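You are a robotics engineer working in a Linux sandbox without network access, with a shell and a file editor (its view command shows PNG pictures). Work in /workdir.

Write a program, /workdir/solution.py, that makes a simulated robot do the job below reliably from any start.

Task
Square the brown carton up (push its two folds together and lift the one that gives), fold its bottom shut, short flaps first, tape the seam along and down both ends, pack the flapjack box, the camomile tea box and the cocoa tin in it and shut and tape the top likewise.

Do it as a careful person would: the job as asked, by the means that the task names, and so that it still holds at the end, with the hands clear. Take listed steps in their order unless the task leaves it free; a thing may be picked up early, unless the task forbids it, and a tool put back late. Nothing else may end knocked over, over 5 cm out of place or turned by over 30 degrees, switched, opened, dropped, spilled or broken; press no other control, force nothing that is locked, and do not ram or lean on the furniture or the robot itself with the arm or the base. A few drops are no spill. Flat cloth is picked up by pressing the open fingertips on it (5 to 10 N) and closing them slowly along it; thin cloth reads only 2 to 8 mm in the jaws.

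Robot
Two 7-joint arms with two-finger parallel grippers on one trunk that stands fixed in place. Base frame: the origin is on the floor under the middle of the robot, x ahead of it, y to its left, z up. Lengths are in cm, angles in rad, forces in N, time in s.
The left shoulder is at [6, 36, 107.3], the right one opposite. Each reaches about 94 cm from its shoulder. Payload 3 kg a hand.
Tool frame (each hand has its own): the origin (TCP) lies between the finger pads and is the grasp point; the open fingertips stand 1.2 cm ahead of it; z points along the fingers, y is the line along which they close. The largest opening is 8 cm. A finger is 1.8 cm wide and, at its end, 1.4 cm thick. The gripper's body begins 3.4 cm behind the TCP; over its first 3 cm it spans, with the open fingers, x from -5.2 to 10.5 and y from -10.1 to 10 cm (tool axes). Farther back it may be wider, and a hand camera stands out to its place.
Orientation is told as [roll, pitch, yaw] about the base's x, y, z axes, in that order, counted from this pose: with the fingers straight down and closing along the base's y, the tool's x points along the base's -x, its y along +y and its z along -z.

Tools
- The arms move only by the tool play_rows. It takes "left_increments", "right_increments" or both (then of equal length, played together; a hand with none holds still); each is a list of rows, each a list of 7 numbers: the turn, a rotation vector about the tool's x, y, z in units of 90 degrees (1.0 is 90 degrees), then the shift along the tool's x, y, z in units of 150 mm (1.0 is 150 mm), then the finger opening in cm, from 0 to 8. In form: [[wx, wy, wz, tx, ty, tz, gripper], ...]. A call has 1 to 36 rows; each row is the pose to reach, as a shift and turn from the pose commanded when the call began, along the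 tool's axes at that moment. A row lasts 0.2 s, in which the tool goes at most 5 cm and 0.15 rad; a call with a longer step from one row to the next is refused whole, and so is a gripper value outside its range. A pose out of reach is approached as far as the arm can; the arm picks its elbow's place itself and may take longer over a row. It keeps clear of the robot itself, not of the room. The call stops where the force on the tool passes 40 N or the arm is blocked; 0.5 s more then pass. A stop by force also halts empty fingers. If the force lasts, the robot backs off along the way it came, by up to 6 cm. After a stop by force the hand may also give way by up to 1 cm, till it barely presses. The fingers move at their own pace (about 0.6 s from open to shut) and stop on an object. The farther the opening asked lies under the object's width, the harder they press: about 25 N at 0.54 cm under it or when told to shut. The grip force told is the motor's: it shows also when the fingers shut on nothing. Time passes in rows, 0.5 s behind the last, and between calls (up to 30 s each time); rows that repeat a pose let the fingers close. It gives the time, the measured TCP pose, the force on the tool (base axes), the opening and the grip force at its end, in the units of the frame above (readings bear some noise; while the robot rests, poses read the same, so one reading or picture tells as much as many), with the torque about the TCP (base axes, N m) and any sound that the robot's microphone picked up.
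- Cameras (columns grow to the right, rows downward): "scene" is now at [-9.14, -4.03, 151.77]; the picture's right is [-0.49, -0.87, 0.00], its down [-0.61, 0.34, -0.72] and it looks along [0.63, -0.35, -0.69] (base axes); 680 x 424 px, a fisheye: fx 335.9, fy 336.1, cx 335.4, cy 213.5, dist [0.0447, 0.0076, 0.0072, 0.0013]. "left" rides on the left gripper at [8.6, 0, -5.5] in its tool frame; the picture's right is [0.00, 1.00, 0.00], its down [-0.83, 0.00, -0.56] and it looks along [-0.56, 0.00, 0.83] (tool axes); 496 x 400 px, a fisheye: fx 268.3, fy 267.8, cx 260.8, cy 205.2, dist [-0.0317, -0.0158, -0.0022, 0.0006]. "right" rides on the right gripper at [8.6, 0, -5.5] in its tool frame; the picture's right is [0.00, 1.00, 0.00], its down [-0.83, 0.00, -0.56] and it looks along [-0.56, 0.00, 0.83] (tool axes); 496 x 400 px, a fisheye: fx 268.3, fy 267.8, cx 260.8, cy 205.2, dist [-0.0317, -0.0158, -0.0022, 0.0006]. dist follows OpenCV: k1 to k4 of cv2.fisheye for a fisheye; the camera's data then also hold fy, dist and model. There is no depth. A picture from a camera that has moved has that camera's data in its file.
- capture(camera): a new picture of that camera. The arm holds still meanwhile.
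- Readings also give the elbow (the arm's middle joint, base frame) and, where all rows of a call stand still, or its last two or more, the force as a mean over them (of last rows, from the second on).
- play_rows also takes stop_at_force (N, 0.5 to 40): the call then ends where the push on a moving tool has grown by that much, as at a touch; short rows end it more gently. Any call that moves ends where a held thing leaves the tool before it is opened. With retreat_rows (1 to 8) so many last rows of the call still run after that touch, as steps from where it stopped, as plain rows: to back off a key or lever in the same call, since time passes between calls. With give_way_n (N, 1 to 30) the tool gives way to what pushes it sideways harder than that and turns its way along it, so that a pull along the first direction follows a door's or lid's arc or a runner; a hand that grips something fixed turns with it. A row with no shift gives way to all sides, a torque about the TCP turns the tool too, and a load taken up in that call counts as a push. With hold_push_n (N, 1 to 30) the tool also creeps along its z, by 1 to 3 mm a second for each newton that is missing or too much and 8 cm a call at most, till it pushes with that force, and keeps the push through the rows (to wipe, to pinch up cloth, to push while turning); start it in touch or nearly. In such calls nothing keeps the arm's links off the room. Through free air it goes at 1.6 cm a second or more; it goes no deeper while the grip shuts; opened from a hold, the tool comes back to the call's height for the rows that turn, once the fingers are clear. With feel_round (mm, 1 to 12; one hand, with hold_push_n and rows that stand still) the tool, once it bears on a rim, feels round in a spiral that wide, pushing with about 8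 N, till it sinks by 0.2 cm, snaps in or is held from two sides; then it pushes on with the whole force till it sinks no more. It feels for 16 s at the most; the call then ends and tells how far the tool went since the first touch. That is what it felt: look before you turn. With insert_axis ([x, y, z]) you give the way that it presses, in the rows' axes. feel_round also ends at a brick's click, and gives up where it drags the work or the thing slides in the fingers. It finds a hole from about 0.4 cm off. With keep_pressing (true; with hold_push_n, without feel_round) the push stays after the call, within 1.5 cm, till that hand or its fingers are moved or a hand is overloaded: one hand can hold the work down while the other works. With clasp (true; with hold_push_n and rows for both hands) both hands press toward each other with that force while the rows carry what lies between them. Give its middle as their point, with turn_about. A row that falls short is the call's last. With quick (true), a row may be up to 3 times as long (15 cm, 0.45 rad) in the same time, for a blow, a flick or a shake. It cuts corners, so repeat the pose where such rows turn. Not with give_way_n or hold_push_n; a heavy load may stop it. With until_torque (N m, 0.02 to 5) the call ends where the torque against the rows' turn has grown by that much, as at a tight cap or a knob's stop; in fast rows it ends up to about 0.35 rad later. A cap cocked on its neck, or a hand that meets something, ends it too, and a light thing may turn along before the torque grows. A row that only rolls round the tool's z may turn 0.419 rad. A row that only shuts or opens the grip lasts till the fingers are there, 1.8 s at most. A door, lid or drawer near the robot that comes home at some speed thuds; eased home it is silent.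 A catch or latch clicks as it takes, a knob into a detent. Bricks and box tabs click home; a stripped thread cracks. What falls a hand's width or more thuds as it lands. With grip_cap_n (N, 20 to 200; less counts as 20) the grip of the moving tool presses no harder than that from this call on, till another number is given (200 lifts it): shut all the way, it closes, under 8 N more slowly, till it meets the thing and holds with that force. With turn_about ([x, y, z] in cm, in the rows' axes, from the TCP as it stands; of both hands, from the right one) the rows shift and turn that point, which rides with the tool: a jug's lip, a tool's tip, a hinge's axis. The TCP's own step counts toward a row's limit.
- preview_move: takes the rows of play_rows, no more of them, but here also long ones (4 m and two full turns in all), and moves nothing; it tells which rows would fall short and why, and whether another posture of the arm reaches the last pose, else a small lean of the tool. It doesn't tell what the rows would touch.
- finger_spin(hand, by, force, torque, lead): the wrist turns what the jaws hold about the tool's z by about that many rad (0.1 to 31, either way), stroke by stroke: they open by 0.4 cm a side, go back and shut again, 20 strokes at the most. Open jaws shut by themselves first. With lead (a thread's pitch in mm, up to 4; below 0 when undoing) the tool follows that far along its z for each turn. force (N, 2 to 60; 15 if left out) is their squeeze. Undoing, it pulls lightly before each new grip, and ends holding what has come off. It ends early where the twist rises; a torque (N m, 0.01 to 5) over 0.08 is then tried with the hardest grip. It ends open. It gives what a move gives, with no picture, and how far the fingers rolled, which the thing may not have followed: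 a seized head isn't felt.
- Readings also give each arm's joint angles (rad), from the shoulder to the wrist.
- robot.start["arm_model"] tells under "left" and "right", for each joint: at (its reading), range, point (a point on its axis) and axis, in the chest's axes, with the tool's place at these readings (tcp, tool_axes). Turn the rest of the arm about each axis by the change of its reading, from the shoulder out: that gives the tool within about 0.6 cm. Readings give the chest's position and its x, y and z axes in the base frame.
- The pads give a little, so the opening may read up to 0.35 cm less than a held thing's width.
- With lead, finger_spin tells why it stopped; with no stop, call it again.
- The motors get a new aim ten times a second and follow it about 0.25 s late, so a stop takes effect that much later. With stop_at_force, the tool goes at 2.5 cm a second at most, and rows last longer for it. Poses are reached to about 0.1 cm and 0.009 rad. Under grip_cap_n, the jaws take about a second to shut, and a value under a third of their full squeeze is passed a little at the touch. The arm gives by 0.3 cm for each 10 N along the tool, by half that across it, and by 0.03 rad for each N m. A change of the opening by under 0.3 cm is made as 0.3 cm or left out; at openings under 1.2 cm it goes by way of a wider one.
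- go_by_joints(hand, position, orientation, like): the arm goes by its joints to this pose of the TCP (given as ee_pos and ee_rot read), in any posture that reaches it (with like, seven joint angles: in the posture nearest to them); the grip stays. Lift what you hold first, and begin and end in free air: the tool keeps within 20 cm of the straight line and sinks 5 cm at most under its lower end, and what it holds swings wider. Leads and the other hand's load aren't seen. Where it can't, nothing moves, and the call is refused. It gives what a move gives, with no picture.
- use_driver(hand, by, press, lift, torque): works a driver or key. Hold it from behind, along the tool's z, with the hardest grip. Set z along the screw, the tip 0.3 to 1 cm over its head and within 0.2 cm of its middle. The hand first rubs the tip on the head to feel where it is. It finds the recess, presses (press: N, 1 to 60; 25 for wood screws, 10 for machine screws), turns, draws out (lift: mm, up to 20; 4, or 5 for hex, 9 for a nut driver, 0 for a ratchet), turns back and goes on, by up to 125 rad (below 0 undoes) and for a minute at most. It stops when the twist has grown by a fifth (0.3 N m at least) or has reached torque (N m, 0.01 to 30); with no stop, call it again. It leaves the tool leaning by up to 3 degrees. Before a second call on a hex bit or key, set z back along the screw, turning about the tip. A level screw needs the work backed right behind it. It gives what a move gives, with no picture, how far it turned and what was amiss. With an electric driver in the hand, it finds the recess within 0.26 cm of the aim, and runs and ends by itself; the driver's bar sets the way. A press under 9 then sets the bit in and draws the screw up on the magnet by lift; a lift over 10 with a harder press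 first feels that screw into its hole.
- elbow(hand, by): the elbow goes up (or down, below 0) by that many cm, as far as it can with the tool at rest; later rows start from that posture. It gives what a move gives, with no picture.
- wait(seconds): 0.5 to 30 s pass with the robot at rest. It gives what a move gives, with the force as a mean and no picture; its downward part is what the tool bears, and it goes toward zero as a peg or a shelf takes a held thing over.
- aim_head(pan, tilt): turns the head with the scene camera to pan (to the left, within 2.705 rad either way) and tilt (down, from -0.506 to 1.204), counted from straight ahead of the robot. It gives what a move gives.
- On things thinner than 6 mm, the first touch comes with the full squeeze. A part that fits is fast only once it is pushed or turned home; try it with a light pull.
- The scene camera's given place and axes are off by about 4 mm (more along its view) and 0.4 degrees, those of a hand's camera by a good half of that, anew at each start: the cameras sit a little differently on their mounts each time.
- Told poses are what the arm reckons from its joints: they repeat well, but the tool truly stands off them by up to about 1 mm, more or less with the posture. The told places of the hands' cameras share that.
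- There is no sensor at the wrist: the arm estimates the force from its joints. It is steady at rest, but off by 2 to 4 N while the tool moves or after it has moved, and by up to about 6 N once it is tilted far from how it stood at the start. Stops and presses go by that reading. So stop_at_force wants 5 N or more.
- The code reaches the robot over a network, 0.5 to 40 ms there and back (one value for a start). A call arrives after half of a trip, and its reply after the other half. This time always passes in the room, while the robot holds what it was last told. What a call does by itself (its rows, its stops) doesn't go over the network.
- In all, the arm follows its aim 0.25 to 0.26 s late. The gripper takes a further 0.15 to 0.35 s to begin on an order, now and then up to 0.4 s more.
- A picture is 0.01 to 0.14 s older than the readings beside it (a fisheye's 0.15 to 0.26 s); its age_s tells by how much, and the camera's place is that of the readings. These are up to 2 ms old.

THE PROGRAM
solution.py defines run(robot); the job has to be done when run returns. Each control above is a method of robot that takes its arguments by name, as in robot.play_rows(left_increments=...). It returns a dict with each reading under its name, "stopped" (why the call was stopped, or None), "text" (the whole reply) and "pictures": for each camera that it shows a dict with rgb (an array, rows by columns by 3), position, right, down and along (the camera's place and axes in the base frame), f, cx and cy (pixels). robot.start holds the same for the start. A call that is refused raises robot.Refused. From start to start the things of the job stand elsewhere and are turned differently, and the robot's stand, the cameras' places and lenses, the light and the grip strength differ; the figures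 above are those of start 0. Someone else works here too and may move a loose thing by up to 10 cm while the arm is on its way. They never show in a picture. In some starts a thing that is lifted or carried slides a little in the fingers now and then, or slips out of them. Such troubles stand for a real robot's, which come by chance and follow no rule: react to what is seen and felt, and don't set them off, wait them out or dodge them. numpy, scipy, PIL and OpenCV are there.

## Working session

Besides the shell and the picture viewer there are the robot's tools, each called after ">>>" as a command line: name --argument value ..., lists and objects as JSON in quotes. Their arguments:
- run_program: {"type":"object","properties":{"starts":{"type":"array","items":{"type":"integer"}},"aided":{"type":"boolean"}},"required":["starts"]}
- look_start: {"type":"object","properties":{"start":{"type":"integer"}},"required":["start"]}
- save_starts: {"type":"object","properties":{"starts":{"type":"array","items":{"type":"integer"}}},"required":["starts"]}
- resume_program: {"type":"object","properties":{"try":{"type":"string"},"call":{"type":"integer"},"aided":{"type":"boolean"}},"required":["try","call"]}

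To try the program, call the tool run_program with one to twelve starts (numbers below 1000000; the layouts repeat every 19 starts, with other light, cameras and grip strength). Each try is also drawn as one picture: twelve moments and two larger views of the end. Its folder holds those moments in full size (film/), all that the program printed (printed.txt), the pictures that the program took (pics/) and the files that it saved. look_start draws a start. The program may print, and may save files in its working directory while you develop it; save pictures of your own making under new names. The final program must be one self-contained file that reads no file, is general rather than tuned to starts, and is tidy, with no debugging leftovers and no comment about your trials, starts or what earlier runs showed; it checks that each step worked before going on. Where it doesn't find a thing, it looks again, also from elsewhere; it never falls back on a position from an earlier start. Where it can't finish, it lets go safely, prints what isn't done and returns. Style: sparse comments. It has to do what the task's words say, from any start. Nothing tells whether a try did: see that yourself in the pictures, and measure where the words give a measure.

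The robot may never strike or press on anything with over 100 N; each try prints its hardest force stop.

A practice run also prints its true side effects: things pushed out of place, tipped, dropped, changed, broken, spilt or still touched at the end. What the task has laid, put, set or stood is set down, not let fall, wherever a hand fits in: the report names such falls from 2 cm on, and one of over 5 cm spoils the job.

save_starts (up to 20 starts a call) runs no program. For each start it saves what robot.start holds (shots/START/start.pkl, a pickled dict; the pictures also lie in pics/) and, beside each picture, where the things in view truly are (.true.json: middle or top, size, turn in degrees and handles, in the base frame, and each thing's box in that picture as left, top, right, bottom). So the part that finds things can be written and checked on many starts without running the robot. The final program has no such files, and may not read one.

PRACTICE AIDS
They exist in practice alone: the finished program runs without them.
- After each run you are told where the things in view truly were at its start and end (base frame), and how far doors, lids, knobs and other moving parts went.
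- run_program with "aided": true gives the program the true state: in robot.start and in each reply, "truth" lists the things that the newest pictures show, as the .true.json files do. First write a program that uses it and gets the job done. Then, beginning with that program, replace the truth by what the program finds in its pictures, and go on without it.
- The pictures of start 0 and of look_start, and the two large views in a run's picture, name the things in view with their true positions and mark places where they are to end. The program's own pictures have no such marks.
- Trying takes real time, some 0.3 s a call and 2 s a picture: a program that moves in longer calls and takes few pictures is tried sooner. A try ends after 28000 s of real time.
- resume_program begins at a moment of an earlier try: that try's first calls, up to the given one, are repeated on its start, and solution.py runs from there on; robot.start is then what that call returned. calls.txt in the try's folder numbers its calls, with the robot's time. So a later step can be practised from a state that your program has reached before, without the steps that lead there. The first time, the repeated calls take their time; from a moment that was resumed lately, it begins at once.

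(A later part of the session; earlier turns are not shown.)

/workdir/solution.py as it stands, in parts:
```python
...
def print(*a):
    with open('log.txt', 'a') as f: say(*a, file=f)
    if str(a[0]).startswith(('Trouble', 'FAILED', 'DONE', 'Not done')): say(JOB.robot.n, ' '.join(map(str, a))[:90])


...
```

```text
truly, at the start (base frame, cm): brown carton middle [69.9, -29.0, 74.2], turned -114.0 degrees; flapjack box middle [72.1, 4.7, 76.1], turned 23.0 degrees; brown carton inside top [65.4, -27.0, 81.8], turned -114.0 degrees; camomile tea box middle [86.3, -1.0, 76.4], turned 114.0 degrees; cocoa tin middle [59.4, -2.5, 76.8], turned 23.0 degrees; brown carton back bottom flap middle [55.3, -38.9, 75.1], turned to 0.0 degrees (shut 90.0, open 0.0); brown carton right bottom flap middle [54.2, -42.3, 74.4], turned to -0.0 degrees (shut 90.0, open 0.0); brown carton front bottom flap middle [61.3, -25.2, 74.2], turned to 0.0 degrees (shut 90.0, open 0.0); brown carton left bottom flap middle [63.1, -22.2, 74.8], turned to 0.0 degrees (shut 90.0, open 0.0); brown carton back wall middle [63.9, -42.7, 75.1], turned to 178.0 degrees (shut 90.0, open 0.0); brown carton left wall middle [71.3, -25.8, 74.8], turned to 2.0 degrees (shut 90.0, open 0.0); brown carton back top flap middle [72.5, -46.5, 75.1], turned to 0.0 degrees (shut 90.0, open 0.0); brown carton front top flap middle [78.5, -32.8, 74.2], turned to 0.0 degrees (shut 90.0, open 0.0); brown carton left top flap middle [79.6, -29.4, 74.8], turned to 0.0 degrees (shut 90.0, open 0.0)
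truly, at the end (base frame, cm): brown carton middle [60.2, -10.2, 79.7], turned 153.0 degrees; brown carton right top flap middle [57.0, 0.3, 84.9], turned to 89.9 degrees (shut 90.0, open 0.0); brown carton back top flap middle [64.9, 0.3, 85.3], turned to 90.2 degrees (shut 90.0, open 0.0); brown carton right wall middle [53.5, 1.9, 79.7], turned to 87.4 degrees (shut 90.0, open 0.0); brown carton back wall middle [66.7, 3.7, 79.7], turned to 92.6 degrees (shut 90.0, open 0.0); brown carton front top flap middle [62.0, -6.8, 85.3], turned to 90.2 degrees (shut 90.0, open 0.0); brown carton left top flap middle [69.9, -6.7, 84.9], turned to 89.9 degrees (shut 90.0, open 0.0)
truly, parts that move: brown carton back bottom flap turns from 90 (shut) to 0 (open) degrees: 0 at the start, -5.2 to 90.3 on the way, 90 at the end; brown carton right bottom flap turns from 90 (shut) to 0 (open) degrees: -0 at the start, -0 to 111.5 on the way, 89.8 at the end; brown carton front bottom flap turns from 90 (shut) to 0 (open) degrees: 0 at the start, -1.5 to 90.3 on the way, 90 at the end; brown carton left bottom flap turns from 90 (shut) to 0 (open) degrees: 0 at the start, 0 to 112.2 on the way, 89.7 at the end; brown carton back wall turns from 90 (shut) to 0 (open) degrees: 178 at the start, 88.7 to 178 on the way, 92.6 at the end; brown carton left wall turns from 90 (shut) to 0 (open) degrees: 2 at the start, 2 to 91.3 on the way, 87.4 at the end; brown carton back top flap turns from 90 (shut) to 0 (open) degrees: 0 at the start, -113.6 to 90.3 on the way, 90.2 at the end; brown carton front top flap turns from 90 (shut) to 0 (open) degrees: 0 at the start, -113.5 to 90.3 on the way, 90.2 at the end
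187 Trouble: drop
260 Trouble: a thing slipped out of the right hand
331 Trouble: drop
433 Trouble: something is in the way of the left hand
564 Trouble: drop
667 Trouble: drop
722 DONE 722

start 109: the program ran to its end; ended at 595 s after 301 calls; force stops 0; side effects: welcome gun on the floor; picture: runs/098_start109/film.png
truly, at the start (base frame, cm): brown carton middle [58.9, -23.8, 74.2], turned -91.0 degrees; flapjack box middle [71.9, 21.8, 76.1], turned 86.0 degrees; brown carton inside top [54.0, -23.7, 81.8], turned -91.0 degrees; camomile tea box middle [74.1, 4.0, 76.4], turned -5.0 degrees; cocoa tin middle [60.5, -6.9, 76.8], turned -68.0 degrees; brown carton back bottom flap middle [49.2, -38.6, 75.1], turned to 0.0 degrees (shut 90.0, open 0.0); brown carton front bottom flap middle [49.5, -23.6, 74.2], turned to 0.0 degrees (shut 90.0, open 0.0); brown carton left bottom flap middle [50.0, -20.1, 74.8], turned to 0.0 degrees (shut 90.0, open 0.0); brown carton back wall middle [58.6, -38.8, 75.1], turned to 178.0 degrees (shut 90.0, open 0.0); brown carton left wall middle [59.0, -20.3, 74.8], turned to 2.0 degrees (shut 90.0, open 0.0); brown carton back top flap middle [68.0, -39.0, 75.1], turned to 0.0 degrees (shut 90.0, open 0.0); brown carton front top flap middle [68.3, -24.0, 74.2], turned to 0.0 degrees (shut 90.0, open 0.0); brown carton left top flap middle [68.0, -20.5, 74.8], turned to 0.0 degrees (shut 90.0, open 0.0)
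truly, at the end (base frame, cm): brown carton middle [64.1, -13.1, 87.1], turned -30.0 degrees; flapjack box middle [75.0, 33.4, 76.1], turned 90.0 degrees; brown carton inside top [67.9, -6.4, 92.1], turned -30.0 degrees; camomile tea box middle [65.4, 33.3, 76.4], turned -90.0 degrees; cocoa tin middle [55.9, 33.2, 76.8], turned -67.0 degrees; brown carton back bottom flap middle [70.4, -3.4, 92.7], turned to 90.2 degrees (shut 90.0, open 0.0); brown carton left bottom flap middle [61.7, -3.1, 92.3], turned to 90.0 degrees (shut 90.0, open 0.0); brown carton back wall middle [72.3, -0.1, 87.1], turned to 92.5 degrees (shut 90.0, open 0.0); brown carton right bottom flap middle [74.7, -10.1, 92.3], turned to 90.0 degrees (shut 90.0, open 0.0); brown carton front bottom flap middle [66.0, -9.8, 92.7], turned to 90.3 degrees (shut 90.0, open 0.0); brown carton left wall middle [58.5, -1.1, 87.1], turned to 87.5 degrees (shut 90.0, open 0.0); brown carton right wall middle [77.9, -12.1, 87.1], turned to 87.5 degrees (shut 90.0, open 0.0); brown carton back top flap middle [72.3, -0.1, 77.8], turned to 0.7 degrees (shut 90.0, open 0.0); brown carton left top flap middle [58.5, -1.1, 78.2], turned to -0.1 degrees (shut 90.0, open 0.0); brown carton right top flap middle [77.9, -12.1, 78.2], turned to 0.1 degrees (shut 90.0, open 0.0); brown carton front top flap middle [64.2, -13.1, 77.8], turned to 0.3 degrees (shut 90.0, open 0.0)
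truly, parts that move: brown carton back bottom flap turns from 90 (shut) to 0 (open) degrees: 0 at the start, -4.3 to 90.3 on the way, 90.2 at the end; brown carton front bottom flap turns from 90 (shut) to 0 (open) degrees: 0 at the start, -1.4 to 90.3 on the way, 90.3 at the end; brown carton left bottom flap turns from 90 (shut) to 0 (open) degrees: 0 at the start, 0 to 111.4 on the way, 90 at the end; brown carton back wall turns from 90 (shut) to 0 (open) degrees: 178 at the start, 88.9 to 178 on the way, 92.5 at the end; brown carton left wall turns from 90 (shut) to 0 (open) degrees: 2 at the start, 2 to 91.1 on the way, 87.5 at the end; brown carton back top flap turns from 90 (shut) to 0 (open) degrees: 0 at the start, 0 to 2.4 on the way, 0.7 at the end; brown carton front top flap turns from 90 (shut) to 0 (open) degrees: 0 at the start, -1.1 to 1 on the way, 0.3 at the end; brown carton left top flap turns from 90 (shut) to 0 (open) degrees: 0 at the start, -0.1 to 0 on the way, -0.1 at the end
169 Trouble: drop
251 Trouble: drop
263 Trouble: the tape gun is not to be seen
272 Trouble: the tape gun is not to be seen
281 Trouble: the tape gun is not to be seen
290 Trouble: the tape gun is not to be seen
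299 Trouble: the tape gun is not to be seen
301 FAILED shut and tape the bottom

start 110: the program ran to its end; ended at 642 s after 329 calls; force stops 0; side effects: welcome gun on the floor; picture: runs/098_start110/film.png
truly, at the start (base frame, cm): brown carton middle [66.1, -29.8, 74.2], turned -98.0 degrees; flapjack box middle [69.5, -5.8, 76.1], turned 68.0 degrees; brown carton inside top [61.2, -29.1, 81.8], turned -98.0 degrees; camomile tea box middle [83.6, 8.1, 76.4], turned 13.0 degrees; cocoa tin middle [71.1, 6.5, 76.8], turned -6.0 degrees; brown carton back bottom flap middle [54.7, -43.3, 75.1], turned to 0.0 degrees (shut 90.0, open 0.0); brown carton back wall middle [64.0, -44.6, 75.1], turned to 178.0 degrees (shut 90.0, open 0.0); brown carton front bottom flap middle [56.8, -28.5, 74.2], turned to 0.0 degrees (shut 90.0, open 0.0); brown carton left bottom flap middle [57.7, -25.0, 74.8], turned to 0.0 degrees (shut 90.0, open 0.0); brown carton left wall middle [66.6, -26.3, 74.8], turned to 2.0 degrees (shut 90.0, open 0.0); brown carton back top flap middle [73.3, -45.9, 75.1], turned to 0.0 degrees (shut 90.0, open 0.0); brown carton front top flap middle [75.4, -31.1, 74.2], turned to 0.0 degrees (shut 90.0, open 0.0); brown carton left top flap middle [75.5, -27.6, 74.8], turned to 0.0 degrees (shut 90.0, open 0.0)
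truly, at the end (base frame, cm): brown carton middle [58.2, -4.8, 87.1], turned -45.0 degrees; flapjack box middle [59.0, 26.0, 76.1], turned 92.0 degrees; brown carton inside top [63.6, 0.6, 92.1], turned -45.0 degrees; camomile tea box middle [78.1, 26.0, 76.4], turned -89.0 degrees; cocoa tin middle [68.6, 25.9, 76.8], turned 55.0 degrees; brown carton back bottom flap middle [66.8, 2.9, 92.7], turned to 90.2 degrees (shut 90.0, open 0.0); brown carton left bottom flap middle [58.5, 5.5, 92.3], turned to 89.9 degrees (shut 90.0, open 0.0); brown carton front bottom flap middle [60.8, -2.1, 92.7], turned to 90.2 degrees (shut 90.0, open 0.0); brown carton right bottom flap middle [69.1, -4.7, 92.3], turned to 89.9 degrees (shut 90.0, open 0.0); brown carton back wall middle [69.4, 5.6, 87.1], turned to 92.6 degrees (shut 90.0, open 0.0); brown carton left wall middle [55.9, 8.3, 87.1], turned to 87.4 degrees (shut 90.0, open 0.0); brown carton right wall middle [71.7, -7.5, 87.1], turned to 87.4 degrees (shut 90.0, open 0.0); brown carton back top flap middle [69.4, 5.5, 77.8], turned to 1.3 degrees (shut 90.0, open 0.0); brown carton left top flap middle [55.9, 8.3, 78.2], turned to 0.0 degrees (shut 90.0, open 0.0); brown carton right top flap middle [71.7, -7.5, 78.2], turned to 1.1 degrees (shut 90.0, open 0.0); brown carton front top flap middle [58.1, -4.9, 77.8], turned to -0.7 degrees (shut 90.0, open 0.0)
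truly, parts that move: brown carton back bottom flap turns from 90 (shut) to 0 (open) degrees: 0 at the start, -5.9 to 90.3 on the way, 90.2 at the end; brown carton back wall turns from 90 (shut) to 0 (open) degrees: 178 at the start, 89.1 to 178 on the way, 92.6 at the end; brown carton front bottom flap turns from 90 (shut) to 0 (open) degrees: 0 at the start, -1.6 to 90.3 on the way, 90.2 at the end; brown carton left bottom flap turns from 90 (shut) to 0 (open) degrees: 0 at the start, 0 to 108.5 on the way, 89.9 at the end; brown carton left wall turns from 90 (shut) to 0 (open) degrees: 2 at the start, 2 to 90.9 on the way, 87.4 at the end; brown carton back top flap turns from 90 (shut) to 0 (open) degrees: 0 at the start, 0 to 2.4 on the way, 1.3 at the end; brown carton front top flap turns from 90 (shut) to 0 (open) degrees: 0 at the start, -1.7 to 2.7 on the way, -0.7 at the end; brown carton left top flap turns from 90 (shut) to 0 (open) degrees: 0 at the start, 0 to 0 on the way, 0 at the end
23 Trouble: something is in the way of the left hand
196 Trouble: drop
279 Trouble: drop
291 Trouble: the tape gun is not to be seen
300 Trouble: the tape gun is not to be seen
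309 Trouble: the tape gun is not to be seen
318 Trouble: the tape gun is not to be seen
327 Trouble: the tape gun is not to be seen
329 FAILED shut and tape the bottom
```

```bash
cd /workdir
for d in runs/098_start*; do echo "-- $d"; grep -E "DROP|   -> " $d/log.txt | cut -c1-110 | tr '\n' ';' | sed 's/   -> //g; s/DROP/\n  DROP/g'; echo; done; echo; grep -B3 -A5 "lay_gun_down.*check_holds\|lay_gun_down.*play.*play" runs/0[6-9]*/log.txt | grep -E "STOP|  at | gun " | cut -c1-60,150-290 | head -30
```

```text
-- runs/098_start100

  DROP 174 ('tom', 'fetch_gun', 2) 0.22 [73.8, -38.8, 76.7] -137.0 176;190 rake_gun;212 flip_gun;
  DROP 270 ('tom', 'lay_gun_down', 3) 0.55 [51.3, -1.6, 101.6] 146.0 90;
-- runs/098_start101

  DROP 192 ('tom', 'fetch_gun', 2) 0.91 [74.3, -30.1, 78.9] 144.0 90;207 lean_gun_over;232 flip_gun;
  DROP 290 ('tom', 'lay_gun_down', 3) 0.93 [63.8, -26.3, 76.7] -173.0 176;315 flip_gun;
  DROP 525 ('top', 'fetch_gun', 2) 0.97 [78.9, -27.1, 78.9] 154.0 90;541 lean_gun_over;541 topple_gun;552 rake_gun;561 rake_gun;570 rake_gun;581 rake_gun;590 rake_gun;612 flip_gun;
  DROP 673 ('top', 'lay_gun_down', 3) 0.73 None None None;
-- runs/098_start102

  DROP 172 ('tom', 'fetch_gun', 2) 0.61 [60.7, -28.6, 78.9] 141.0 90;188 lean_gun_over;213 flip_gun;
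  DROP 271 ('tom', 'lay_gun_down', 3) 0.64 None None None;
-- runs/098_start103

  DROP 176 ('tom', 'fetch_gun', 2) 0.90 [81.3, -34.5, 78.9] 145.0 90;191 lean_gun_over;191 topple_gun;202 rake_gun;211 rake_gun;233 flip_gun;
  DROP 293 ('tom', 'lay_gun_down', 2) 0.72 [63.7, -26.4, 76.9] -131.0 0;305 rake_gun;
  DROP 489 ('top', 'fetch_gun', 2) 0.77 [63.6, -26.8, 78.9] 149.0 90;505 lean_gun_over;530 flip_gun;
  DROP 589 ('top', 'lay_gun_down', 3) 0.85 [74.1, -24.1, 78.9] 155.0 90;601 topple_gun;625 flip_gun;
-- runs/098_start104

  DROP 202 ('tom', 'fetch_gun', 2) 0.45 [59.4, -30.5, 78.9] 174.0 90;218 lean_gun_over;243 flip_gun;
  DROP 316 ('tom', 'lay_gun_down', 3) 0.53 None None None;
-- runs/098_start105

  DROP 176 ('tom', 'fetch_gun', 2) 0.85 None None None;192 rake_gun;
  DROP 271 ('tom', 'lay_gun_down', 2) 0.85 [74.4, -32.1, 78.9] -101.0 90;283 lean_gun_over;295 rake_gun;
  DROP 479 ('top', 'fetch_gun', 2) 0.79 [72.2, -30.1, 78.9] 147.0 90;495 lean_gun_over;520 flip_gun;
  DROP 578 ('top', 'lay_gun_down', 3) 0.76 [58.0, -12.9, 99.7] 86.0 94;603 flip_gun;
-- runs/098_start106

  DROP 183 ('tom', 'fetch_gun', 2) 0.72 [72.4, -32.2, 78.9] 149.0 90;199 lean_gun_over;224 flip_gun;
  DROP 282 ('tom', 'lay_gun_down', 3) 0.33 None None None;
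-- runs/098_start107

  DROP 186 ('tom', 'fetch_gun', 1) 0.43 [84.1, -39.7, 76.7] 164.0 176;201 rake_gun;210 rake_gun;232 flip_gun;
  DROP 290 ('tom', 'lay_gun_down', 3) 0.58 None None None;
-- runs/098_start108

  DROP 186 ('tom', 'fetch_gun', 1) 0.61 [87.9, -27.7, 78.9] 110.0 90;201 lean_gun_over;201 topple_gun;212 lean_gun_over;212 topple_gun;223 rake_gun;232 rake_gun;254 flip_gun;
  DROP 330 ('tom', 'lay_gun_down', 2) 0.20 [80.1, -17.8, 76.9] 171.0 0;342 rake_gun;
  DROP 563 ('top', 'fetch_gun', 2) 0.50 [63.3, -31.4, 78.9] 139.0 90;579 topple_gun;606 flip_gun;
  DROP 666 ('top', 'lay_gun_down', 2) 0.20 [65.3, -18.2, 76.9] 178.0 0;678 rake_gun;
-- runs/098_start109

  DROP 168 ('tom', 'fetch_gun', 1) 0.38 [86.7, -21.9, 76.9] 151.0 0;183 rake_gun;
  DROP 250 ('tom', 'lay_gun_down', 3) 0.26 None None None;
-- runs/098_start110

  DROP 195 ('tom', 'fetch_gun', 2) 0.38 [61.7, -25.0, 76.9] -147.0 0;211 rake_gun;
  DROP 278 ('tom', 'lay_gun_down', 3) 0.74 None None None;
-- runs/098_start99

  DROP 183 ('tom', 'fetch_gun', 2) 0.70 None None None;199 rake_gun;
  DROP 266 ('tom', 'lay_gun_down', 3) 0.73 None None None;

runs/069_start35/log.txt-  STOP 206 stopped in row 12 (right
runs/069_start35/log.txt:  at 206 Trouble ['attempt:1615', 'ck_holds:198'] [ 0.  -0.2  0.8] [-2.  -2.  -0.5] 3.99 0.0 [ 66.4   5.6 102.2] [ 65.8 -44.1  92.1]
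runs/069_start35/log.txt-  215 gun 1.12 (68.3,-23.3) -115.5 
runs/069_start35/log.txt-  218 gun 1.13 (68.4,-23.2) -115.5 
runs/069_start35/log.txt-  228 gun 1.01 (68.9,-45.7) -116.1 
runs/070_start33/log.txt-  STOP 194 stopped in row 12 (right
runs/070_start33/log.txt:  at 194 Trouble ['attempt:1643', 'ck_holds:198'] [-1.7  1.   3.3] [-1.5 -0.6  1.9] 4.0 0.0 [ 66.2   7.2 102.3] [ 65.8 -44.1  91.9]
runs/070_start33/log.txt-  203 gun 1.22 (62.3,-32.3) -91.0  
runs/070_start33/log.txt-  208 gun 1.23 (62.2,-32.5) -91.6  
runs/070_start33/log.txt-  219 gun 1.08 (66.1,-44.0) -99.8  
runs/073_start43/log.txt-  STOP 215 stopped in row 5 (right 
runs/073_start43/log.txt:  at 215 Trouble ['attempt:1647', 'ck_holds:201'] [-0.4 -0.8  0.2] [ 2.6  0.1 -0.5] 4.0 0.0 [ 65.9   6.4 102.3] [ 63.1 -30.7 105.3]
runs/073_start43/log.txt-  224 gun 0.86 (84.5,-40.3) 160.9 T
runs/073_start43/log.txt-  227 gun 0.88 (84.4,-40.3) 161.1 T
runs/073_start43/log.txt-  234 gun 0.85 (84.3,-53.9) -167.8 
runs/073_start43/log.txt-  242 gun 0.78 (78.1,-43.6) -168.7 
runs/076_start68/log.txt-  STOP 213 stopped in row 5 (right 
runs/076_start68/log.txt:  at 213 Trouble ['attempt:1657', 'ck_holds:204'] [-1.6  0.2  2.4] [ 3.  -2.1 -0.6] 4.0 0.0 [ 66.8   7.2 102.2] [ 63.3 -29.1 106.2]
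runs/076_start68/log.txt-  222 gun 1.34 (81.4,-29.9) 140.8  
runs/076_start68/log.txt-  225 gun 1.31 (81.4,-29.9) 141.1  
runs/076_start68/log.txt-  235 gun 1.05 (68.7,-41.9) 114.6  
runs/085_start68/log.txt-  STOP 232 stopped in row 9 (right 
runs/085_start68/log.txt:  at 232 Trouble ['attempt:1690', 'ck_holds:204'] [-0.9 -0.5  2.3] [1.8 1.  0.5] 4.0 0.0 [ 66.8   7.1 102.2] [ 66.2 -44.2  82.5]
runs/085_start68/log.txt-  239 gun 1.18 (65.3,-41.4) -110.2 
runs/085_start68/log.txt-  244 gun 0.98 (65.1,-41.3) -110.1 
runs/085_start68/log.txt-  255 gun 0.96 (65.9,-44.6) -98.8  
runs/091_start96/log.txt-  STOP 1435 stopped in row 7 (right
runs/091_start96/log.txt:  at 1435 Trouble ['attempt:1702', lay:186'] [-3.9  2.4  0.5] [-2.2 -1.   0.2] 4.0 0.0 [64.   6.9 94.9] [ 64.2 -35.8  98.3]
runs/091_start96/log.txt-  1444 gun 0.81 (74.9,-30.5) -149.8
runs/091_start96/log.txt-  1449 gun 0.72 (75.0,-30.2) -149.3
```

```bash
cd /workdir && python dev/v.py 4 0.75 098_start99:266 267 098_start100:270 271 098_start102:271 272 098_start104:316 317 098_start107:290 291 098_start110:278 279 098_start101:673 674 098_start105:578 579
```

```text
(no output)
```

View /tmp/a.png

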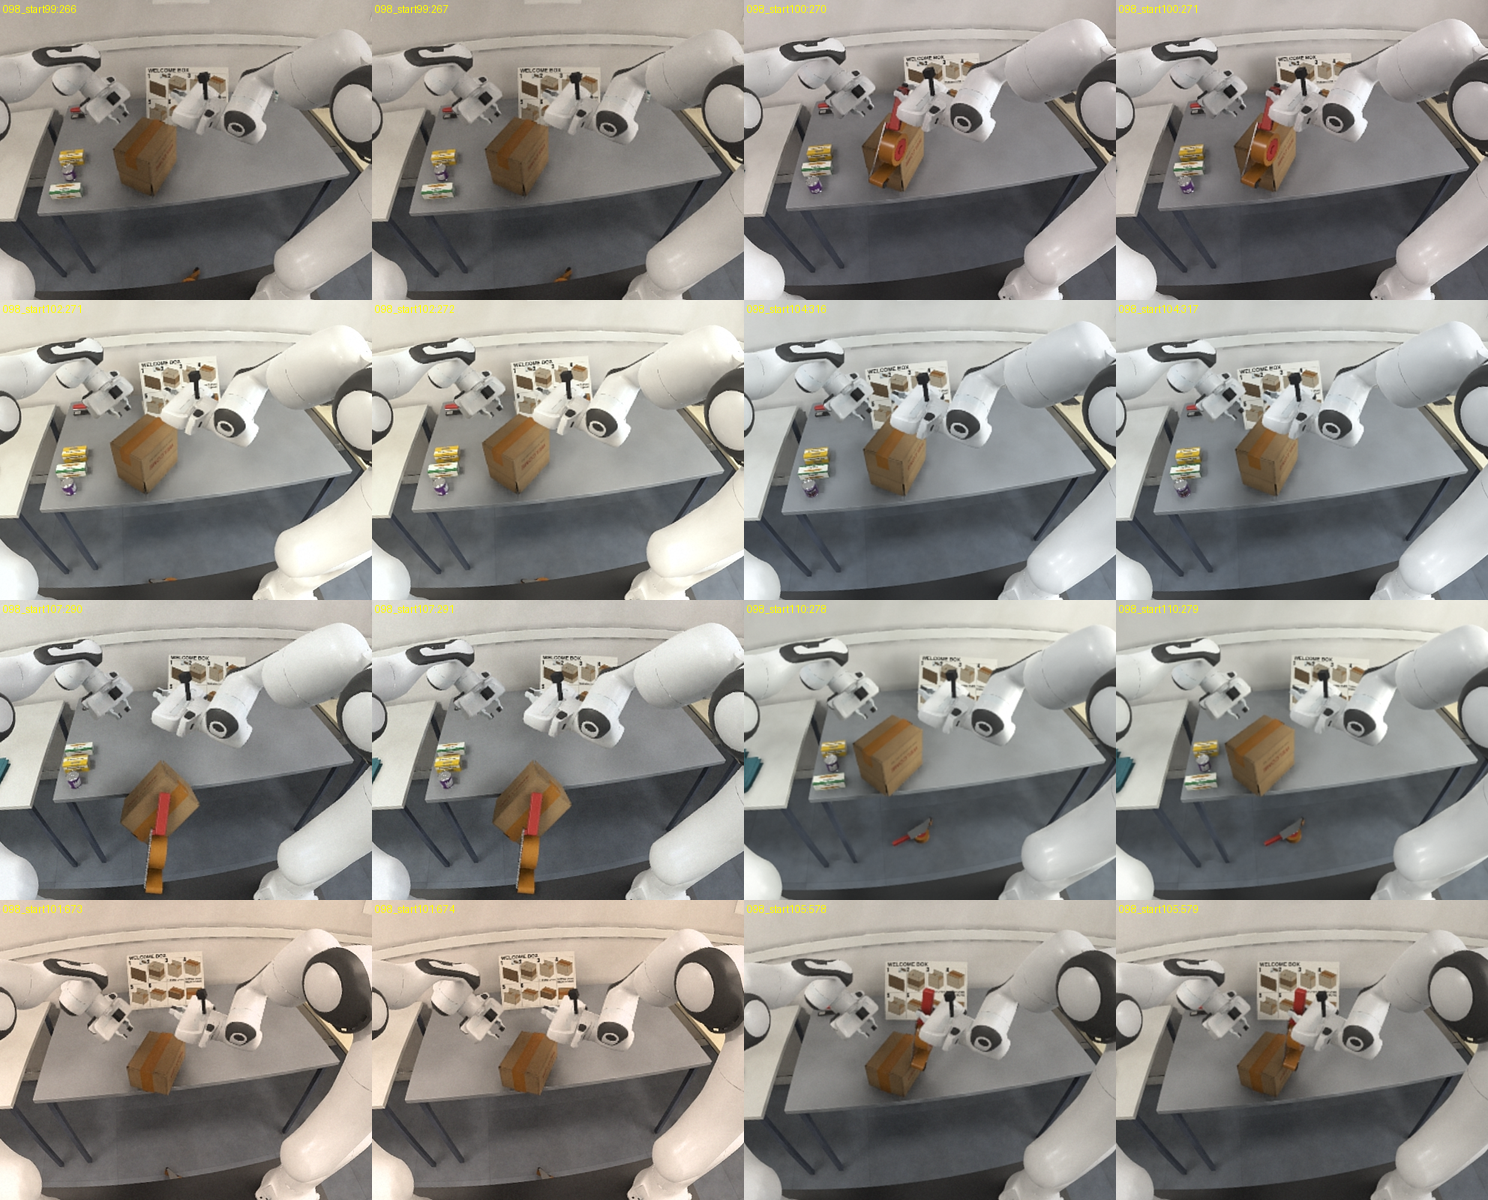

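```bash
cd /workdir && python mk.py --final && cp solution.py dev/final_099.py && awk 'length>120{print FILENAME": "FNR": "length}' solution.py; python -m pyflakes solution.py 2>&1 | head; wc -l solution.py; grep -n "#" solution.py; python - <<'E'
import ast,re,collections
s=open('/workdir/solution.py').read(); t=ast.parse(s)
names=[n.name for n in ast.walk(t) if isinstance(n,(ast.FunctionDef,ast.ClassDef))]+[x.id for n in t.body if isinstance(n,ast.Assign) for tg in n.targets for x in ast.walk(tg) if isinstance(x,ast.Name)]
print([n for n in names if len(re.findall(r'\b'+n+r'\b',s))<2])
E
cat src/c_see.py
```

```text
python3.13: No module named pyflakes
1769 solution.py
9:# Lengths are in cm and angles in degrees.
187:            # Shut, empty fingers that brush a flap can be taken for a hold.
801:# The short wall's angle; the push; the left tool's tilt, height and shift; the right tool's tilt, radius and shift.
806:# The hand's pitch, its offset along the thing, and its offset from the seam.
859:    # Looking
912:    # The things to pack
1033:    # Squaring the carton up
1182:    # Folding
1280:    # The tape gun
1526:        # The tape holds the flaps now, so the left hand makes way and holds the carton by its edge.
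1580:    # Turning over and packing
1661:        # The hand is nearly as long as the carton, so it has to lean to reach an end.
['__add__', '__sub__']
FINE = ((0.35, 2, 3.0), (0.17, 1.1, 1.2), (0.12, 0.9, 0.3), (0.04, 0.25, 0.3))


def grid(*axes):
    return np.stack(np.meshgrid(*axes, indexing='ij'), -1).reshape(-1, len(axes))


def around(middle, reach, step):
    return middle + np.arange(-round(reach / step), round(reach / step) + 1) * step


def within(values, low, high, soft):
    """1 well inside a range and -1 well outside it."""
    return np.clip(np.minimum(values - low, high - values) / soft, -1, 1)


def best(fits):
    return max(fits, key=lambda fit: fit[0])


class View:
    """A fisheye picture, with its colours taken relative to the table's grey, and its edges."""

    def __init__(self, picture, arms, tint=None):
        self.picture, self.position = picture, V(*picture['position'])
        self.axes = np.column_stack([picture[k] for k in ('right', 'down', 'along')])
        rgb = cv2.GaussianBlur(picture['rgb'].astype(np.float32), (0, 0), 0.7)
        self.seen = self.uncovered(rgb, arms)
        logs = np.log(rgb + 8)
        self.tint, level = self.table_grey(logs, tint)
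        logs -= self.tint + level
        self.light = logs[..., 1]
        self.red, self.blue = logs[..., 0] - self.light, logs[..., 2] - self.light
        dx, dy = (cv2.Sobel(np.log(rgb + 25), -1, *order, scale=1 / 8) for order in ((1, 0), (0, 1)))
        tensor = np.dstack([(dx * dx - dy * dy).sum(2), 2 * (dx * dy).sum(2), (dx * dx + dy * dy).sum(2)])
        self.edges = {}
        for blur, faint in ((0.3, 0.004), (1.2, 0.0015), (3.0, 0.0008)):
            smooth = cv2.GaussianBlur(tensor, (0, 0), blur)
            bearing = smooth[..., :2] / (smooth[..., 2:] + faint)
            self.edges[blur] = np.dstack([bearing * self.seen[..., None], self.seen])
        self.colours = {name: layer * self.seen for name, layer in self.classify(tensor[..., 2]).items()}

    def table_grey(self, logs, tint):
        """The table's tint and brightness; a camera's first picture, mostly bare table, gives the tint."""
        table = grid(np.arange(54, 96), np.arange(-70, 31), [TABLE])
        colours = self.sample(logs, table)[0][self.sample(self.seen, table)[0] > 0.9]
        tints = colours - colours[:, 1:2]
        if tint is None:
            tint = tints[::20][(np.abs(tints[:, None] - tints[::20]).max(2) < 0.04).sum(0).argmax()]
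        alike = np.abs(tints - tint).max(1) < 0.1
        if alike.sum() < 30:
            return tint, np.median(logs[self.seen > 0, 1])
        return np.median(tints[alike], axis=0), np.median(colours[alike, 1])

    def classify(self, slope):
        red, blue, light = self.red, self.blue, self.light
        grey = within(np.hypot(red, blue), -1, 0.13, 0.05)
        busy = within(np.sqrt(cv2.GaussianBlur(slope, (0, 0), 1.5)), 0.05, 9, 0.02)
        bare = np.minimum.reduce([grey, -busy, within(light, -9, 0.3, 0.08)])
        board = np.minimum(within(red, 0.1, 0.65, 0.05), within(blue, -0.95, -0.16, 0.08))
        yellow = np.minimum(within(blue, -9, -0.3, 0.15), within(red / np.maximum(-blue, 0.1), 0.02, 0.36, 0.08))
        orange = np.minimum(within(red, 0.3, 0.6, 0.04), within(blue, -1.1, -0.42, 0.08))
        printed = np.clip(np.minimum(-bare, np.maximum(-board, yellow)), -1, 0.3)
        return {'board': board, 'clear': -board, 'bare': bare, 'lid': np.minimum(grey, np.maximum(busy, -0.3)),
                'orange': np.maximum(orange, np.minimum(within(red - blue, 0.2, 9, 0.05), 0)),
                'red': within(red, 0.58, 9, 0.1), 'steel': grey * 0.5,
                TIN: np.maximum(printed, within(np.minimum(red, blue), 0.04, 9, 0.04)),
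                FLAPJACK: np.maximum(printed, within(red, -9, -0.13, 0.06)),
                TEA: np.maximum(printed, np.minimum(yellow, within(red, 0, 0.33, 0.05)))}

    def pixels(self, points):
        x, y, z = np.moveaxis((points - self.position) @ self.axes, -1, 0).astype(np.float32)
        radius, camera = np.hypot(x, y) + 1e-6, self.picture
        angle = np.minimum(np.arctan2(radius, z), 1.5)
        scale = angle * np.polyval([*camera['dist'][::-1], 1], angle * angle) / radius
        return np.stack([camera['f'] * x * scale + camera['cx'],
                         camera['fy'] * y * scale + camera['cy']], -1).astype(np.float32)

    def sample(self, layer, points):
        pixels = self.pixels(points)
        if not pixels.size:
            return np.zeros(np.atleast_2d(pixels[..., 0]).shape + layer.shape[2:])
        return cv2.remap(layer, pixels.reshape(-1, *pixels.shape[-2:]), None, cv2.INTER_LINEAR)

    def uncovered(self, rgb, arms):
        """Marks the pixels that show neither the hands nor the lens's rim."""
        dark = (cv2.blur(rgb.max(2), (5, 5)) < 12).astype(np.uint8)
        _, parts = cv2.connectedComponents(dark)
        corners = parts[[0, 0, -1, -1], [0, -1, 0, -1]]
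        seen = (~np.isin(parts, corners[corners > 0])).astype(np.float32)
        for hand in HANDS:
            pose, half = arms.measured(hand), arms.width(hand) / 2
            boxes = [((-2, 2), (k, k + 4.1), (-9, -3.3)) for k in np.linspace(-10.2, 6.1, 5)]
            for side in (1, -1):
                boxes += [((-1, 1), (side * (half - 0.1), side * (half + 1.6)), (-0.8, 1.3)),
                          ((-1.1, 1.1), (side * (half + 0.3), side * (half + 2.7)), (-3.4, -0.8))]
            if np.linalg.norm(pose.p - self.position) > 12:
                boxes += [((-5, 5), (-5, 5), (-28, -5)), ((3, 10.5), (-1.5, 1.5), (-12, -4.5))]
            for box in boxes:
                points = pose.p + grid(*(np.linspace(*span, 3) for span in box)) @ pose.R.T
                if ((points - self.position) @ self.axes[:, 2]).min() > 0:
                    cv2.fillConvexPoly(seen, cv2.convexHull(self.pixels(points).astype(np.int32)), 0)
        return cv2.erode(seen, np.ones((5, 5)))


class Shape:
    """Sample points on a thing's faces and edges, in its own frame."""

    def __init__(self, spacing):
        self.spacing, self.faces, self.spots, self.edges = spacing, [], {}, []

    def steps(self, side, spacing):
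        count = max(1, round(np.linalg.norm(side) / spacing))
        return (np.arange(count) + 0.5) / count

    def edge(self, start, side):
        self.edges += [(start + side * k, unit(side)) for k in self.steps(side, self.spacing / 2)]

    def line(self, points):
        for p, q in zip(points, points[1:]):
            self.edge(p, q - p)

    def paint(self, colour, corner, u, v):
        shares = grid(self.steps(u, self.spacing), self.steps(v, self.spacing))
        self.spots.setdefault(colour, []).extend(corner + shares @ np.array([u, v]))

    def face(self, colour, corner, u, v, edges='bt'):
        """A parallelogram with some of its bottom, top, left and right edges."""
        self.faces.append((corner, np.linalg.inv(np.array([u, v, unit(np.cross(u, v))]))))
        if colour:
            self.paint(colour, corner, u, v)
        for name in edges:
            self.edge(*{'b': (corner, u), 't': (corner + v, u), 'l': (corner, v), 'r': (corner + u, v)}[name])

    def walls(self, colour, outline, side, edges='btl'):
        for p, q in zip(outline, np.roll(outline, -1, 0)):
            self.face(colour, p, q - p, side, edges)

    def box(self, colour, corner, u, v, w):
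        self.walls(colour, [corner, corner + u, corner + u + v, corner + v], w)
        self.face(colour, corner + w, u, v, '')

    def ring(self, middle, radius):
        return [middle + toward(a) * radius for a in range(0, 360, 20)]

    def drum(self, colour, lid, foot, radius, height):
        self.walls(colour, self.ring(foot, radius), Z * height, 'bt')
        for end in (foot, foot + Z * height):
            for angle in (0, 45, 90, 135):
                u, v = toward(angle) * radius * 0.92, toward(angle + 90) * radius * 0.38
                self.face(None, end - u - v, 2 * u, 2 * v, '')
            self.paint(lid, end - V(0.6, 0.6, 0) * radius, X * 1.2 * radius, Y * 1.2 * radius)

    def apron(self, colour, outline):
        """The table round a footprint."""
        for p, q in zip(outline, np.roll(outline, -1, 0)):
            out = np.cross(unit(q - p), Z)
            self.paint(colour, p + out * 0.5, q - p, out * self.spacing)

    def finish(self, R=np.eye(3), shift=0.0):
        corners, inverses = map(np.array, zip(*self.faces))
        self.corners, self.inverses = corners @ R.T + shift, R @ inverses
        self.edges = np.array(self.edges) @ R.T
        self.edges[:, 0] += shift
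        self.spots = {colour: np.array(points) @ R.T + shift for colour, points in self.spots.items()}
        return self

    def visible(self, points, eye):
        start = (points[None] - self.corners[:, None]) @ self.inverses
        rays = eye - points
        rays = (rays / np.linalg.norm(rays, axis=1, keepdims=True)) @ self.inverses
        travel = -start[..., 2] / np.where(np.abs(rays[..., 2]) < 1e-6, 1e-6, rays[..., 2])
        hits = start[..., :2] + rays[..., :2] * travel[..., None]
        return ~((travel > 0.05) & (np.abs(hits - 0.5) < 0.5).all(-1)).any(0)

    def evidence(self, views, places, yaw, blur, from_above=False):
        """For each place, how well each edge sample and each face sample agrees with the pictures."""
        R, middle = rot(Z, yaw), places.mean(0)
        edges, colours = [np.zeros((len(places), 1))], [np.zeros((len(places), 1))]
        for view in views:
            eye = Z * 999 if from_above else (view.position - middle) @ R
            points, tangents = np.moveaxis(self.edges[self.visible(self.edges[:, 0], eye)] @ R.T, 1, 0)
            run = view.pixels(middle + points + tangents * 0.3) - view.pixels(middle + points)
            double = 2 * np.arctan2(run[:, 0], -run[:, 1])
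            found = view.sample(view.edges[blur], places[:, None] + points)
            edges.append(found[..., 0] * np.cos(double) + found[..., 1] * np.sin(double) - 0.2 * found[..., 2])
            for colour, spots in self.spots.items():
                spots = spots[self.visible(spots, eye)]
                colours.append(view.sample(view.colours[colour], places[:, None] + spots @ R.T))
        return np.hstack(edges), np.hstack(colours)

    def scores(self, views, places, yaw, blur, from_above=False):
        edges, colours = self.evidence(views, places, yaw, blur, from_above)
        return edges.mean(1) + colours.mean(1)

    def polish(self, views, place, yaw, rounds, turning=True):
        """Searches ever closer round a pose; a round is (step, turn, blur)."""
        for step, turn, blur in rounds:
            places = grid(around(place[0], 5 * step, step), around(place[1], 5 * step, step), [place[2]])
            yaws = around(yaw, 5 * turn, turn) if turning else [yaw]
            scores = np.array([self.scores(views, places, y, blur) for y in yaws])
            i, j = np.unravel_index(scores.argmax(), scores.shape)
            place, yaw = places[j], yaws[i]
        return scores.max(), place, yaw

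    def locate(self, views, places, yaws, tries, rounds=FINE):
        """The best pose, as (score, place, yaw), that grows out of one of the likeliest places."""
        if not len(places):
            return -1, None, None
        scores = np.array([self.scores(views, places, y, 3.0, np.ptp(places, axis=0).max() > 25) for y in yaws])
        fits = []
        for _ in range(tries):
            i, j = np.unravel_index(scores.argmax(), scores.shape)
            fits.append(self.polish(views, places[j], yaws[i], rounds, len(yaws) > 1))
            scores[:, np.linalg.norm(places - places[j], axis=1) < 3] = -9
        return best(fits)


def rectangle(corner, u, v):
    return [corner, corner + u, corner + u + v, corner + v]


def item_shape(name, size, ground):
    shape, (length, width, height) = Shape(1.0), size
    if size == TOPPLED_TIN:
        shape.drum(TIN, 'steel', -Z * width / 2, height / 2, width)
        return shape.finish(rot(X, 90), Z * height / 2)
    if name == TIN:
        shape.drum(TIN, 'clear' if ground == 'board' else 'steel', V(0, 0, 0), width / 2, height)
        shape.line(shape.ring(Z * height, 2.0))
        shape.spots['lid'] = shape.ring(Z * height, 2.45)
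        outline = shape.ring(V(0, 0, 0), width / 2 + 0.7)
    else:
        outline = rectangle(V(-length / 2, -width / 2, 0), X * length, Y * width)
        shape.box(name, outline[0], X * length, Y * width, Z * height)
    shape.apron(ground, outline)
    return shape.finish()


def gun_shape(tilt, rise):
    shape, roll = Shape(1.0), V(7.6, 2.45, -2.4)
    shape.box('red', V(-11.1, -1.1, -1.5), X * 12.3, Y * 2.2, Z * 3.0)
    shape.face('red', V(-11.1, -1.1, -1.5), X * 12.3, Y * 2.2, '')
    shape.drum('orange', 'red', roll, 5.3, 4.8)
    for end in (roll, roll + Z * 4.8):
        shape.spots['orange'] += shape.ring(end, 4.5)
        shape.line(shape.ring(end, 3.7))
    if tilt:
        plate = V((0.35, 3.7, -2.7), (10.9, 3.7, -2.7), (19.1, -3.5, -2.7), (11, -3, -2.7), (0.35, -1.8, -2.7))
        shape.face('steel', plate[0], plate[1] - plate[0], -Y * 6.2, '')
        shape.face('steel', plate[1], (plate[2] - plate[1]) * 0.6, -Y * 2.8, '')
        shape.line([*plate, plate[0]])
    R = rot(Y, -rise) @ rot(X, tilt)
    middle = V(7.6, 2.45 * cs(tilt)[0], {0: 2.9, 180: 2.8, 90: 5.9, -90: 5.3}[tilt])
    return shape.finish(R, middle - R @ V(7.6, 2.45, 0))


def carton_shape(carton):
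    shape, (co, si) = Shape(2.0), cs(carton.skew)
    length = X * 2 * (HALF_LENGTH + BOARD)
    if carton.stance == LYING:
        corner, depth = V(-HALF_LENGTH - BOARD, -WALL / 2 - FLAP, 0), Y * (WALL + 2 * FLAP)
        side = V(15 * co, 0, 15 * si + 2 * BOARD)
        if carton.skew < 5:
            shape.face('board', corner + V(BOARD, 0, 0.8), X * 37, depth, 'btlr')
            shape.apron('clear', rectangle(corner, X * 37.7, depth))
        else:
            shape.walls('board', rectangle(corner, length, side), depth)
            shape.apron('clear', rectangle(corner, length, depth))
        return shape.finish()
    side = V(15 * co * (1 if carton.stance == BOTTOM_UP else -1), 15 * si + 2 * BOARD, 0)
    outline, height = rectangle(-(length + side) / 2, length, side), Z * (carton.rim - TABLE)
    shape.walls('board', outline, height)
    shape.apron('clear', outline)
    for name, p, q in zip(('right', 'far', 'left', 'near'), outline, np.roll(outline, -1, 0)):
        if name in carton.flaps:
            (co, si), way = cs(carton.flaps[name]), unit(q - p)
            inward = np.cross(Z, way)
            hinge = p + height + way * BOARD + inward * BOARD * (1 - co) + Z * BOARD * (si - (name not in HANDS))
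            shape.face('board', hinge, q - p - way * 2 * BOARD, (Z * co + inward * si) * FLAP, 'tlr')
    if carton.taped:
        shape.face(None, height + V(-HALF_LENGTH, -TAPE / 2, BOARD + 0.1), X * 2 * HALF_LENGTH, Y * TAPE)
    return shape.finish()


class Eyes:
    """Finds the things in pictures by fitting their known shapes to edges and colours."""

    def likely_places(self, view, colours, height):
        places = grid(np.arange(42, 104), np.arange(-80, 56), [TABLE])
        rays = places - view.position
        places = places[np.hypot(rays[:, 0], rays[:, 1]) < -1.6 * rays[:, 2]]
        spread = cv2.dilate(np.maximum.reduce([view.colours[c] for c in colours]), np.ones((7, 7)))
        return places[view.sample(spread, places + Z * height)[0] > 0.6]

    def table_edges(self, views):
        """The x of the table's front edge and the y of its left one."""
        view = views[0]
        xs, ys = np.arange(42, 59, 0.2), np.arange(28, 60, 0.2)
        light = np.median(view.sample(view.light, grid(xs, np.arange(-10, 28), [TABLE]).reshape(len(xs), -1, 3)), 1)
        front = xs[2 + np.argmax(light[4:] - light[:-4])]
        light = np.median(view.sample(view.light, grid(np.arange(57, 85), ys, [TABLE]).reshape(-1, len(ys), 3)), 0)
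        return front, ys[3 + np.argmax(light[:-4] - light[4:] > 0.15)]

    def fit_item(self, view, name, size, places, ground):
        upright_tin = size == SIZES[TIN]
        yaws, tries = ([0], 6) if upright_tin else (range(0, 180, 12), 3)
        score, place, yaw = item_shape(name, size, ground).locate([view], places, yaws, tries)
        if score < 0.45:
            return -1, None
        lid = place + grid(around(0, size[0] / 2, 0.3), around(0, size[1] / 2, 0.3), [size[2]]) @ rot(Z, yaw).T
        coloured = upright_tin or (view.sample(view.colours[name], lid) > 0.4).mean() > 0.06
        if not coloured or view.sample(view.seen, lid).mean() < 0.6:
            return -1, None
        return score, Block(place, yaw, size, name)

    def best_item(self, view, name, places, ground):
        sizes = [SIZES[name]] + [TOPPLED_TIN] * (name == TIN)
        return best(self.fit_item(view, name, size, places, ground) for size in sizes)[1]

    def item(self, view, name):
        colours = (TIN, 'lid') if name == TIN else (name,)
        return self.best_item(view, name, self.likely_places(view, colours, 5), 'bare')

    def packed(self, view, name, carton):
        """The item's pose if it is in the carton; one that lies askew is given the carton's middle."""
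        for floor in (5.3, 0.5) if name == FLAPJACK else (0.5,):
            places = carton.place + grid(around(0, 9, 1), around(0, 5, 1), [floor]) @ rot(Z, carton.yaw).T
            item = self.best_item(view, name, places, 'board')
            if item:
                return item
        inside = carton.place + grid(around(0, 10.5, 0.25), around(0, 7, 0.25), [7]) @ rot(Z, carton.yaw).T
        layer = np.maximum(view.colours[name], view.colours['steel'] * 2 * (name == TIN))
        coloured = inside[view.sample(layer, inside)[0] > 0.7]
        if len(coloured) > {TIN: 130, TEA: 200, FLAPJACK: 50}[name]:
            return Block(at_height(np.median(coloured, 0), TABLE + 0.5), carton.yaw + 90, SIZES[name], name)
        return None

    def gun(self, view):
        fits = []
        for tilt, rise in GUN_STANCES:
            places = self.likely_places(view, ['red'], 18 if rise < 0 else 4.4)
            fits.append((*gun_shape(tilt, rise).locate([view], places, range(-180, 180, 10), 2), tilt, rise))
            if fits[-1][0] > 1.1:
                break
        score, place, yaw, tilt, rise = best(fits)
        distinct = score > 0.5 and sum(fit[0] > score - 0.3 for fit in fits) == 1
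        return Gun(place, wrap(yaw), tilt, rise) if distinct or score > 0.7 else None

    def gun_sits_well(self, view, hand):
        """Whether the handle reaches as far past the hand's camera as it does in a sound hold."""
        handle = grid(np.arange(4, 9.1, 0.5), [-0.5, 0, 0.5], [-1.5]) @ (hand.R @ rot(Y, -GUN_PITCH)).T
        return (view.sample(view.red, hand.p + handle)[0].reshape(-1, 3).max(1) > 0.25).all()

    def flat_carton(self, views):
        places = grid(np.arange(50, 92, 1.5), np.arange(-45, 15, 1.5), [TABLE])
        score, place, yaw = carton_shape(Carton(LYING, None, 0, 2)).locate(views, places, range(-160, -19, 6), 2)
        return Carton(LYING, place, yaw, 2) if score > 1.1 else None

    def carton(self, views, guess, stances, spread=1):
        places = grid(around(guess.place[0], 12 * spread, 1.5), around(guess.place[1], 12 * spread, 1.5), [TABLE])
        fits = []
        for stance in stances:
            starts = []
            for skew in (2, 25, 45, 65, 87) if stance == LYING else (87,):
                shape = carton_shape(Carton(stance, None, 0, skew))
                score, place, yaw = shape.locate(views, places, around(guess.yaw, 42 * spread, 7), 1, FINE[:1])
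                starts.append((score, Carton(stance, place, yaw, skew)))
            fits.append(self.refine(views, best(starts)[1]))
        score, box = best(fits)
        return box if score > 0.85 else None

    def refine(self, views, box):
        """Fits the flaps, the skew and the pose in turn."""
        for step, rounds in ((3, FINE[:2]), (1.5, FINE[1:])):
            if box.stance != LYING:
                for side in ('right', 'left', 'far', 'near'):
                    box = self.likeliest(views, [replace(box, flaps={**box.flaps, side: a}, taped=False)
                                                 for a in np.arange(-72, 94, step)])
                box = self.likeliest(views, [box, replace(box, flaps=dict.fromkeys(box.flaps, 90), taped=True)])
            box = self.likeliest(views, [replace(box, skew=a) for a in around(box.skew, 4 * step, step / 2) if a > 0])
            score, box.place, box.yaw = carton_shape(box).polish(views, box.place, box.yaw, rounds)
        return score, box

    def untaped(self, views, carton):
        """How many cm of the seam and of its two ends show no tape."""
        s, t, top = carton.along, carton.across, at_height(carton.place, carton.rim + BOARD)
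        spots = [(top + s * k, Z) for k in range(-10, 11)]
        spots += [(top + s * end * 11.35 - Z * k, s * end) for end in (1, -1) for k in (1.5, 2.5, 3.5)]

        def covered(view, spot, normal):
            row = spot + V(-5, -1, 1, 5)[:, None] * t
            tint = view.sample(view.red - view.blue, row)[0]
            in_sight = unit(view.position - spot) @ normal > 0.12 and view.sample(view.seen, row).min() > 0.5
            return in_sight and tint[1:3].min() - tint[::3].mean() > 0.08

        return sum(not any(covered(view, *spot) for view in views) for spot in spots)

    def likeliest(self, views, boxes):
        def support(box):
            edges, colours = carton_shape(box).evidence(views, box.place[None], box.yaw, 1.2)
            return edges.sum() + np.minimum(colours, 0).sum()

        return max(boxes, key=support)
```

```bash
cd /workdir
grep -h " gun " runs/098*/log.txt | grep "true (" | sed -E 's/.* gun [0-9.]+ \([^)]*\) [-0-9.]+ ?(TILT [-0-9]+)? +\| true \([^)]*\) [-0-9.]+ ?(TILT [-0-9]+)?.*/\1 | \2/' | sort | uniq -c | sort -rn | head
```

```text
     73  | 
     41 TILT 180 | TILT 180
     10 TILT -90 | TILT 90
      1   587 gun 0.28 None  | true (60.4,-44.0) 163.0 TILT 180 
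```

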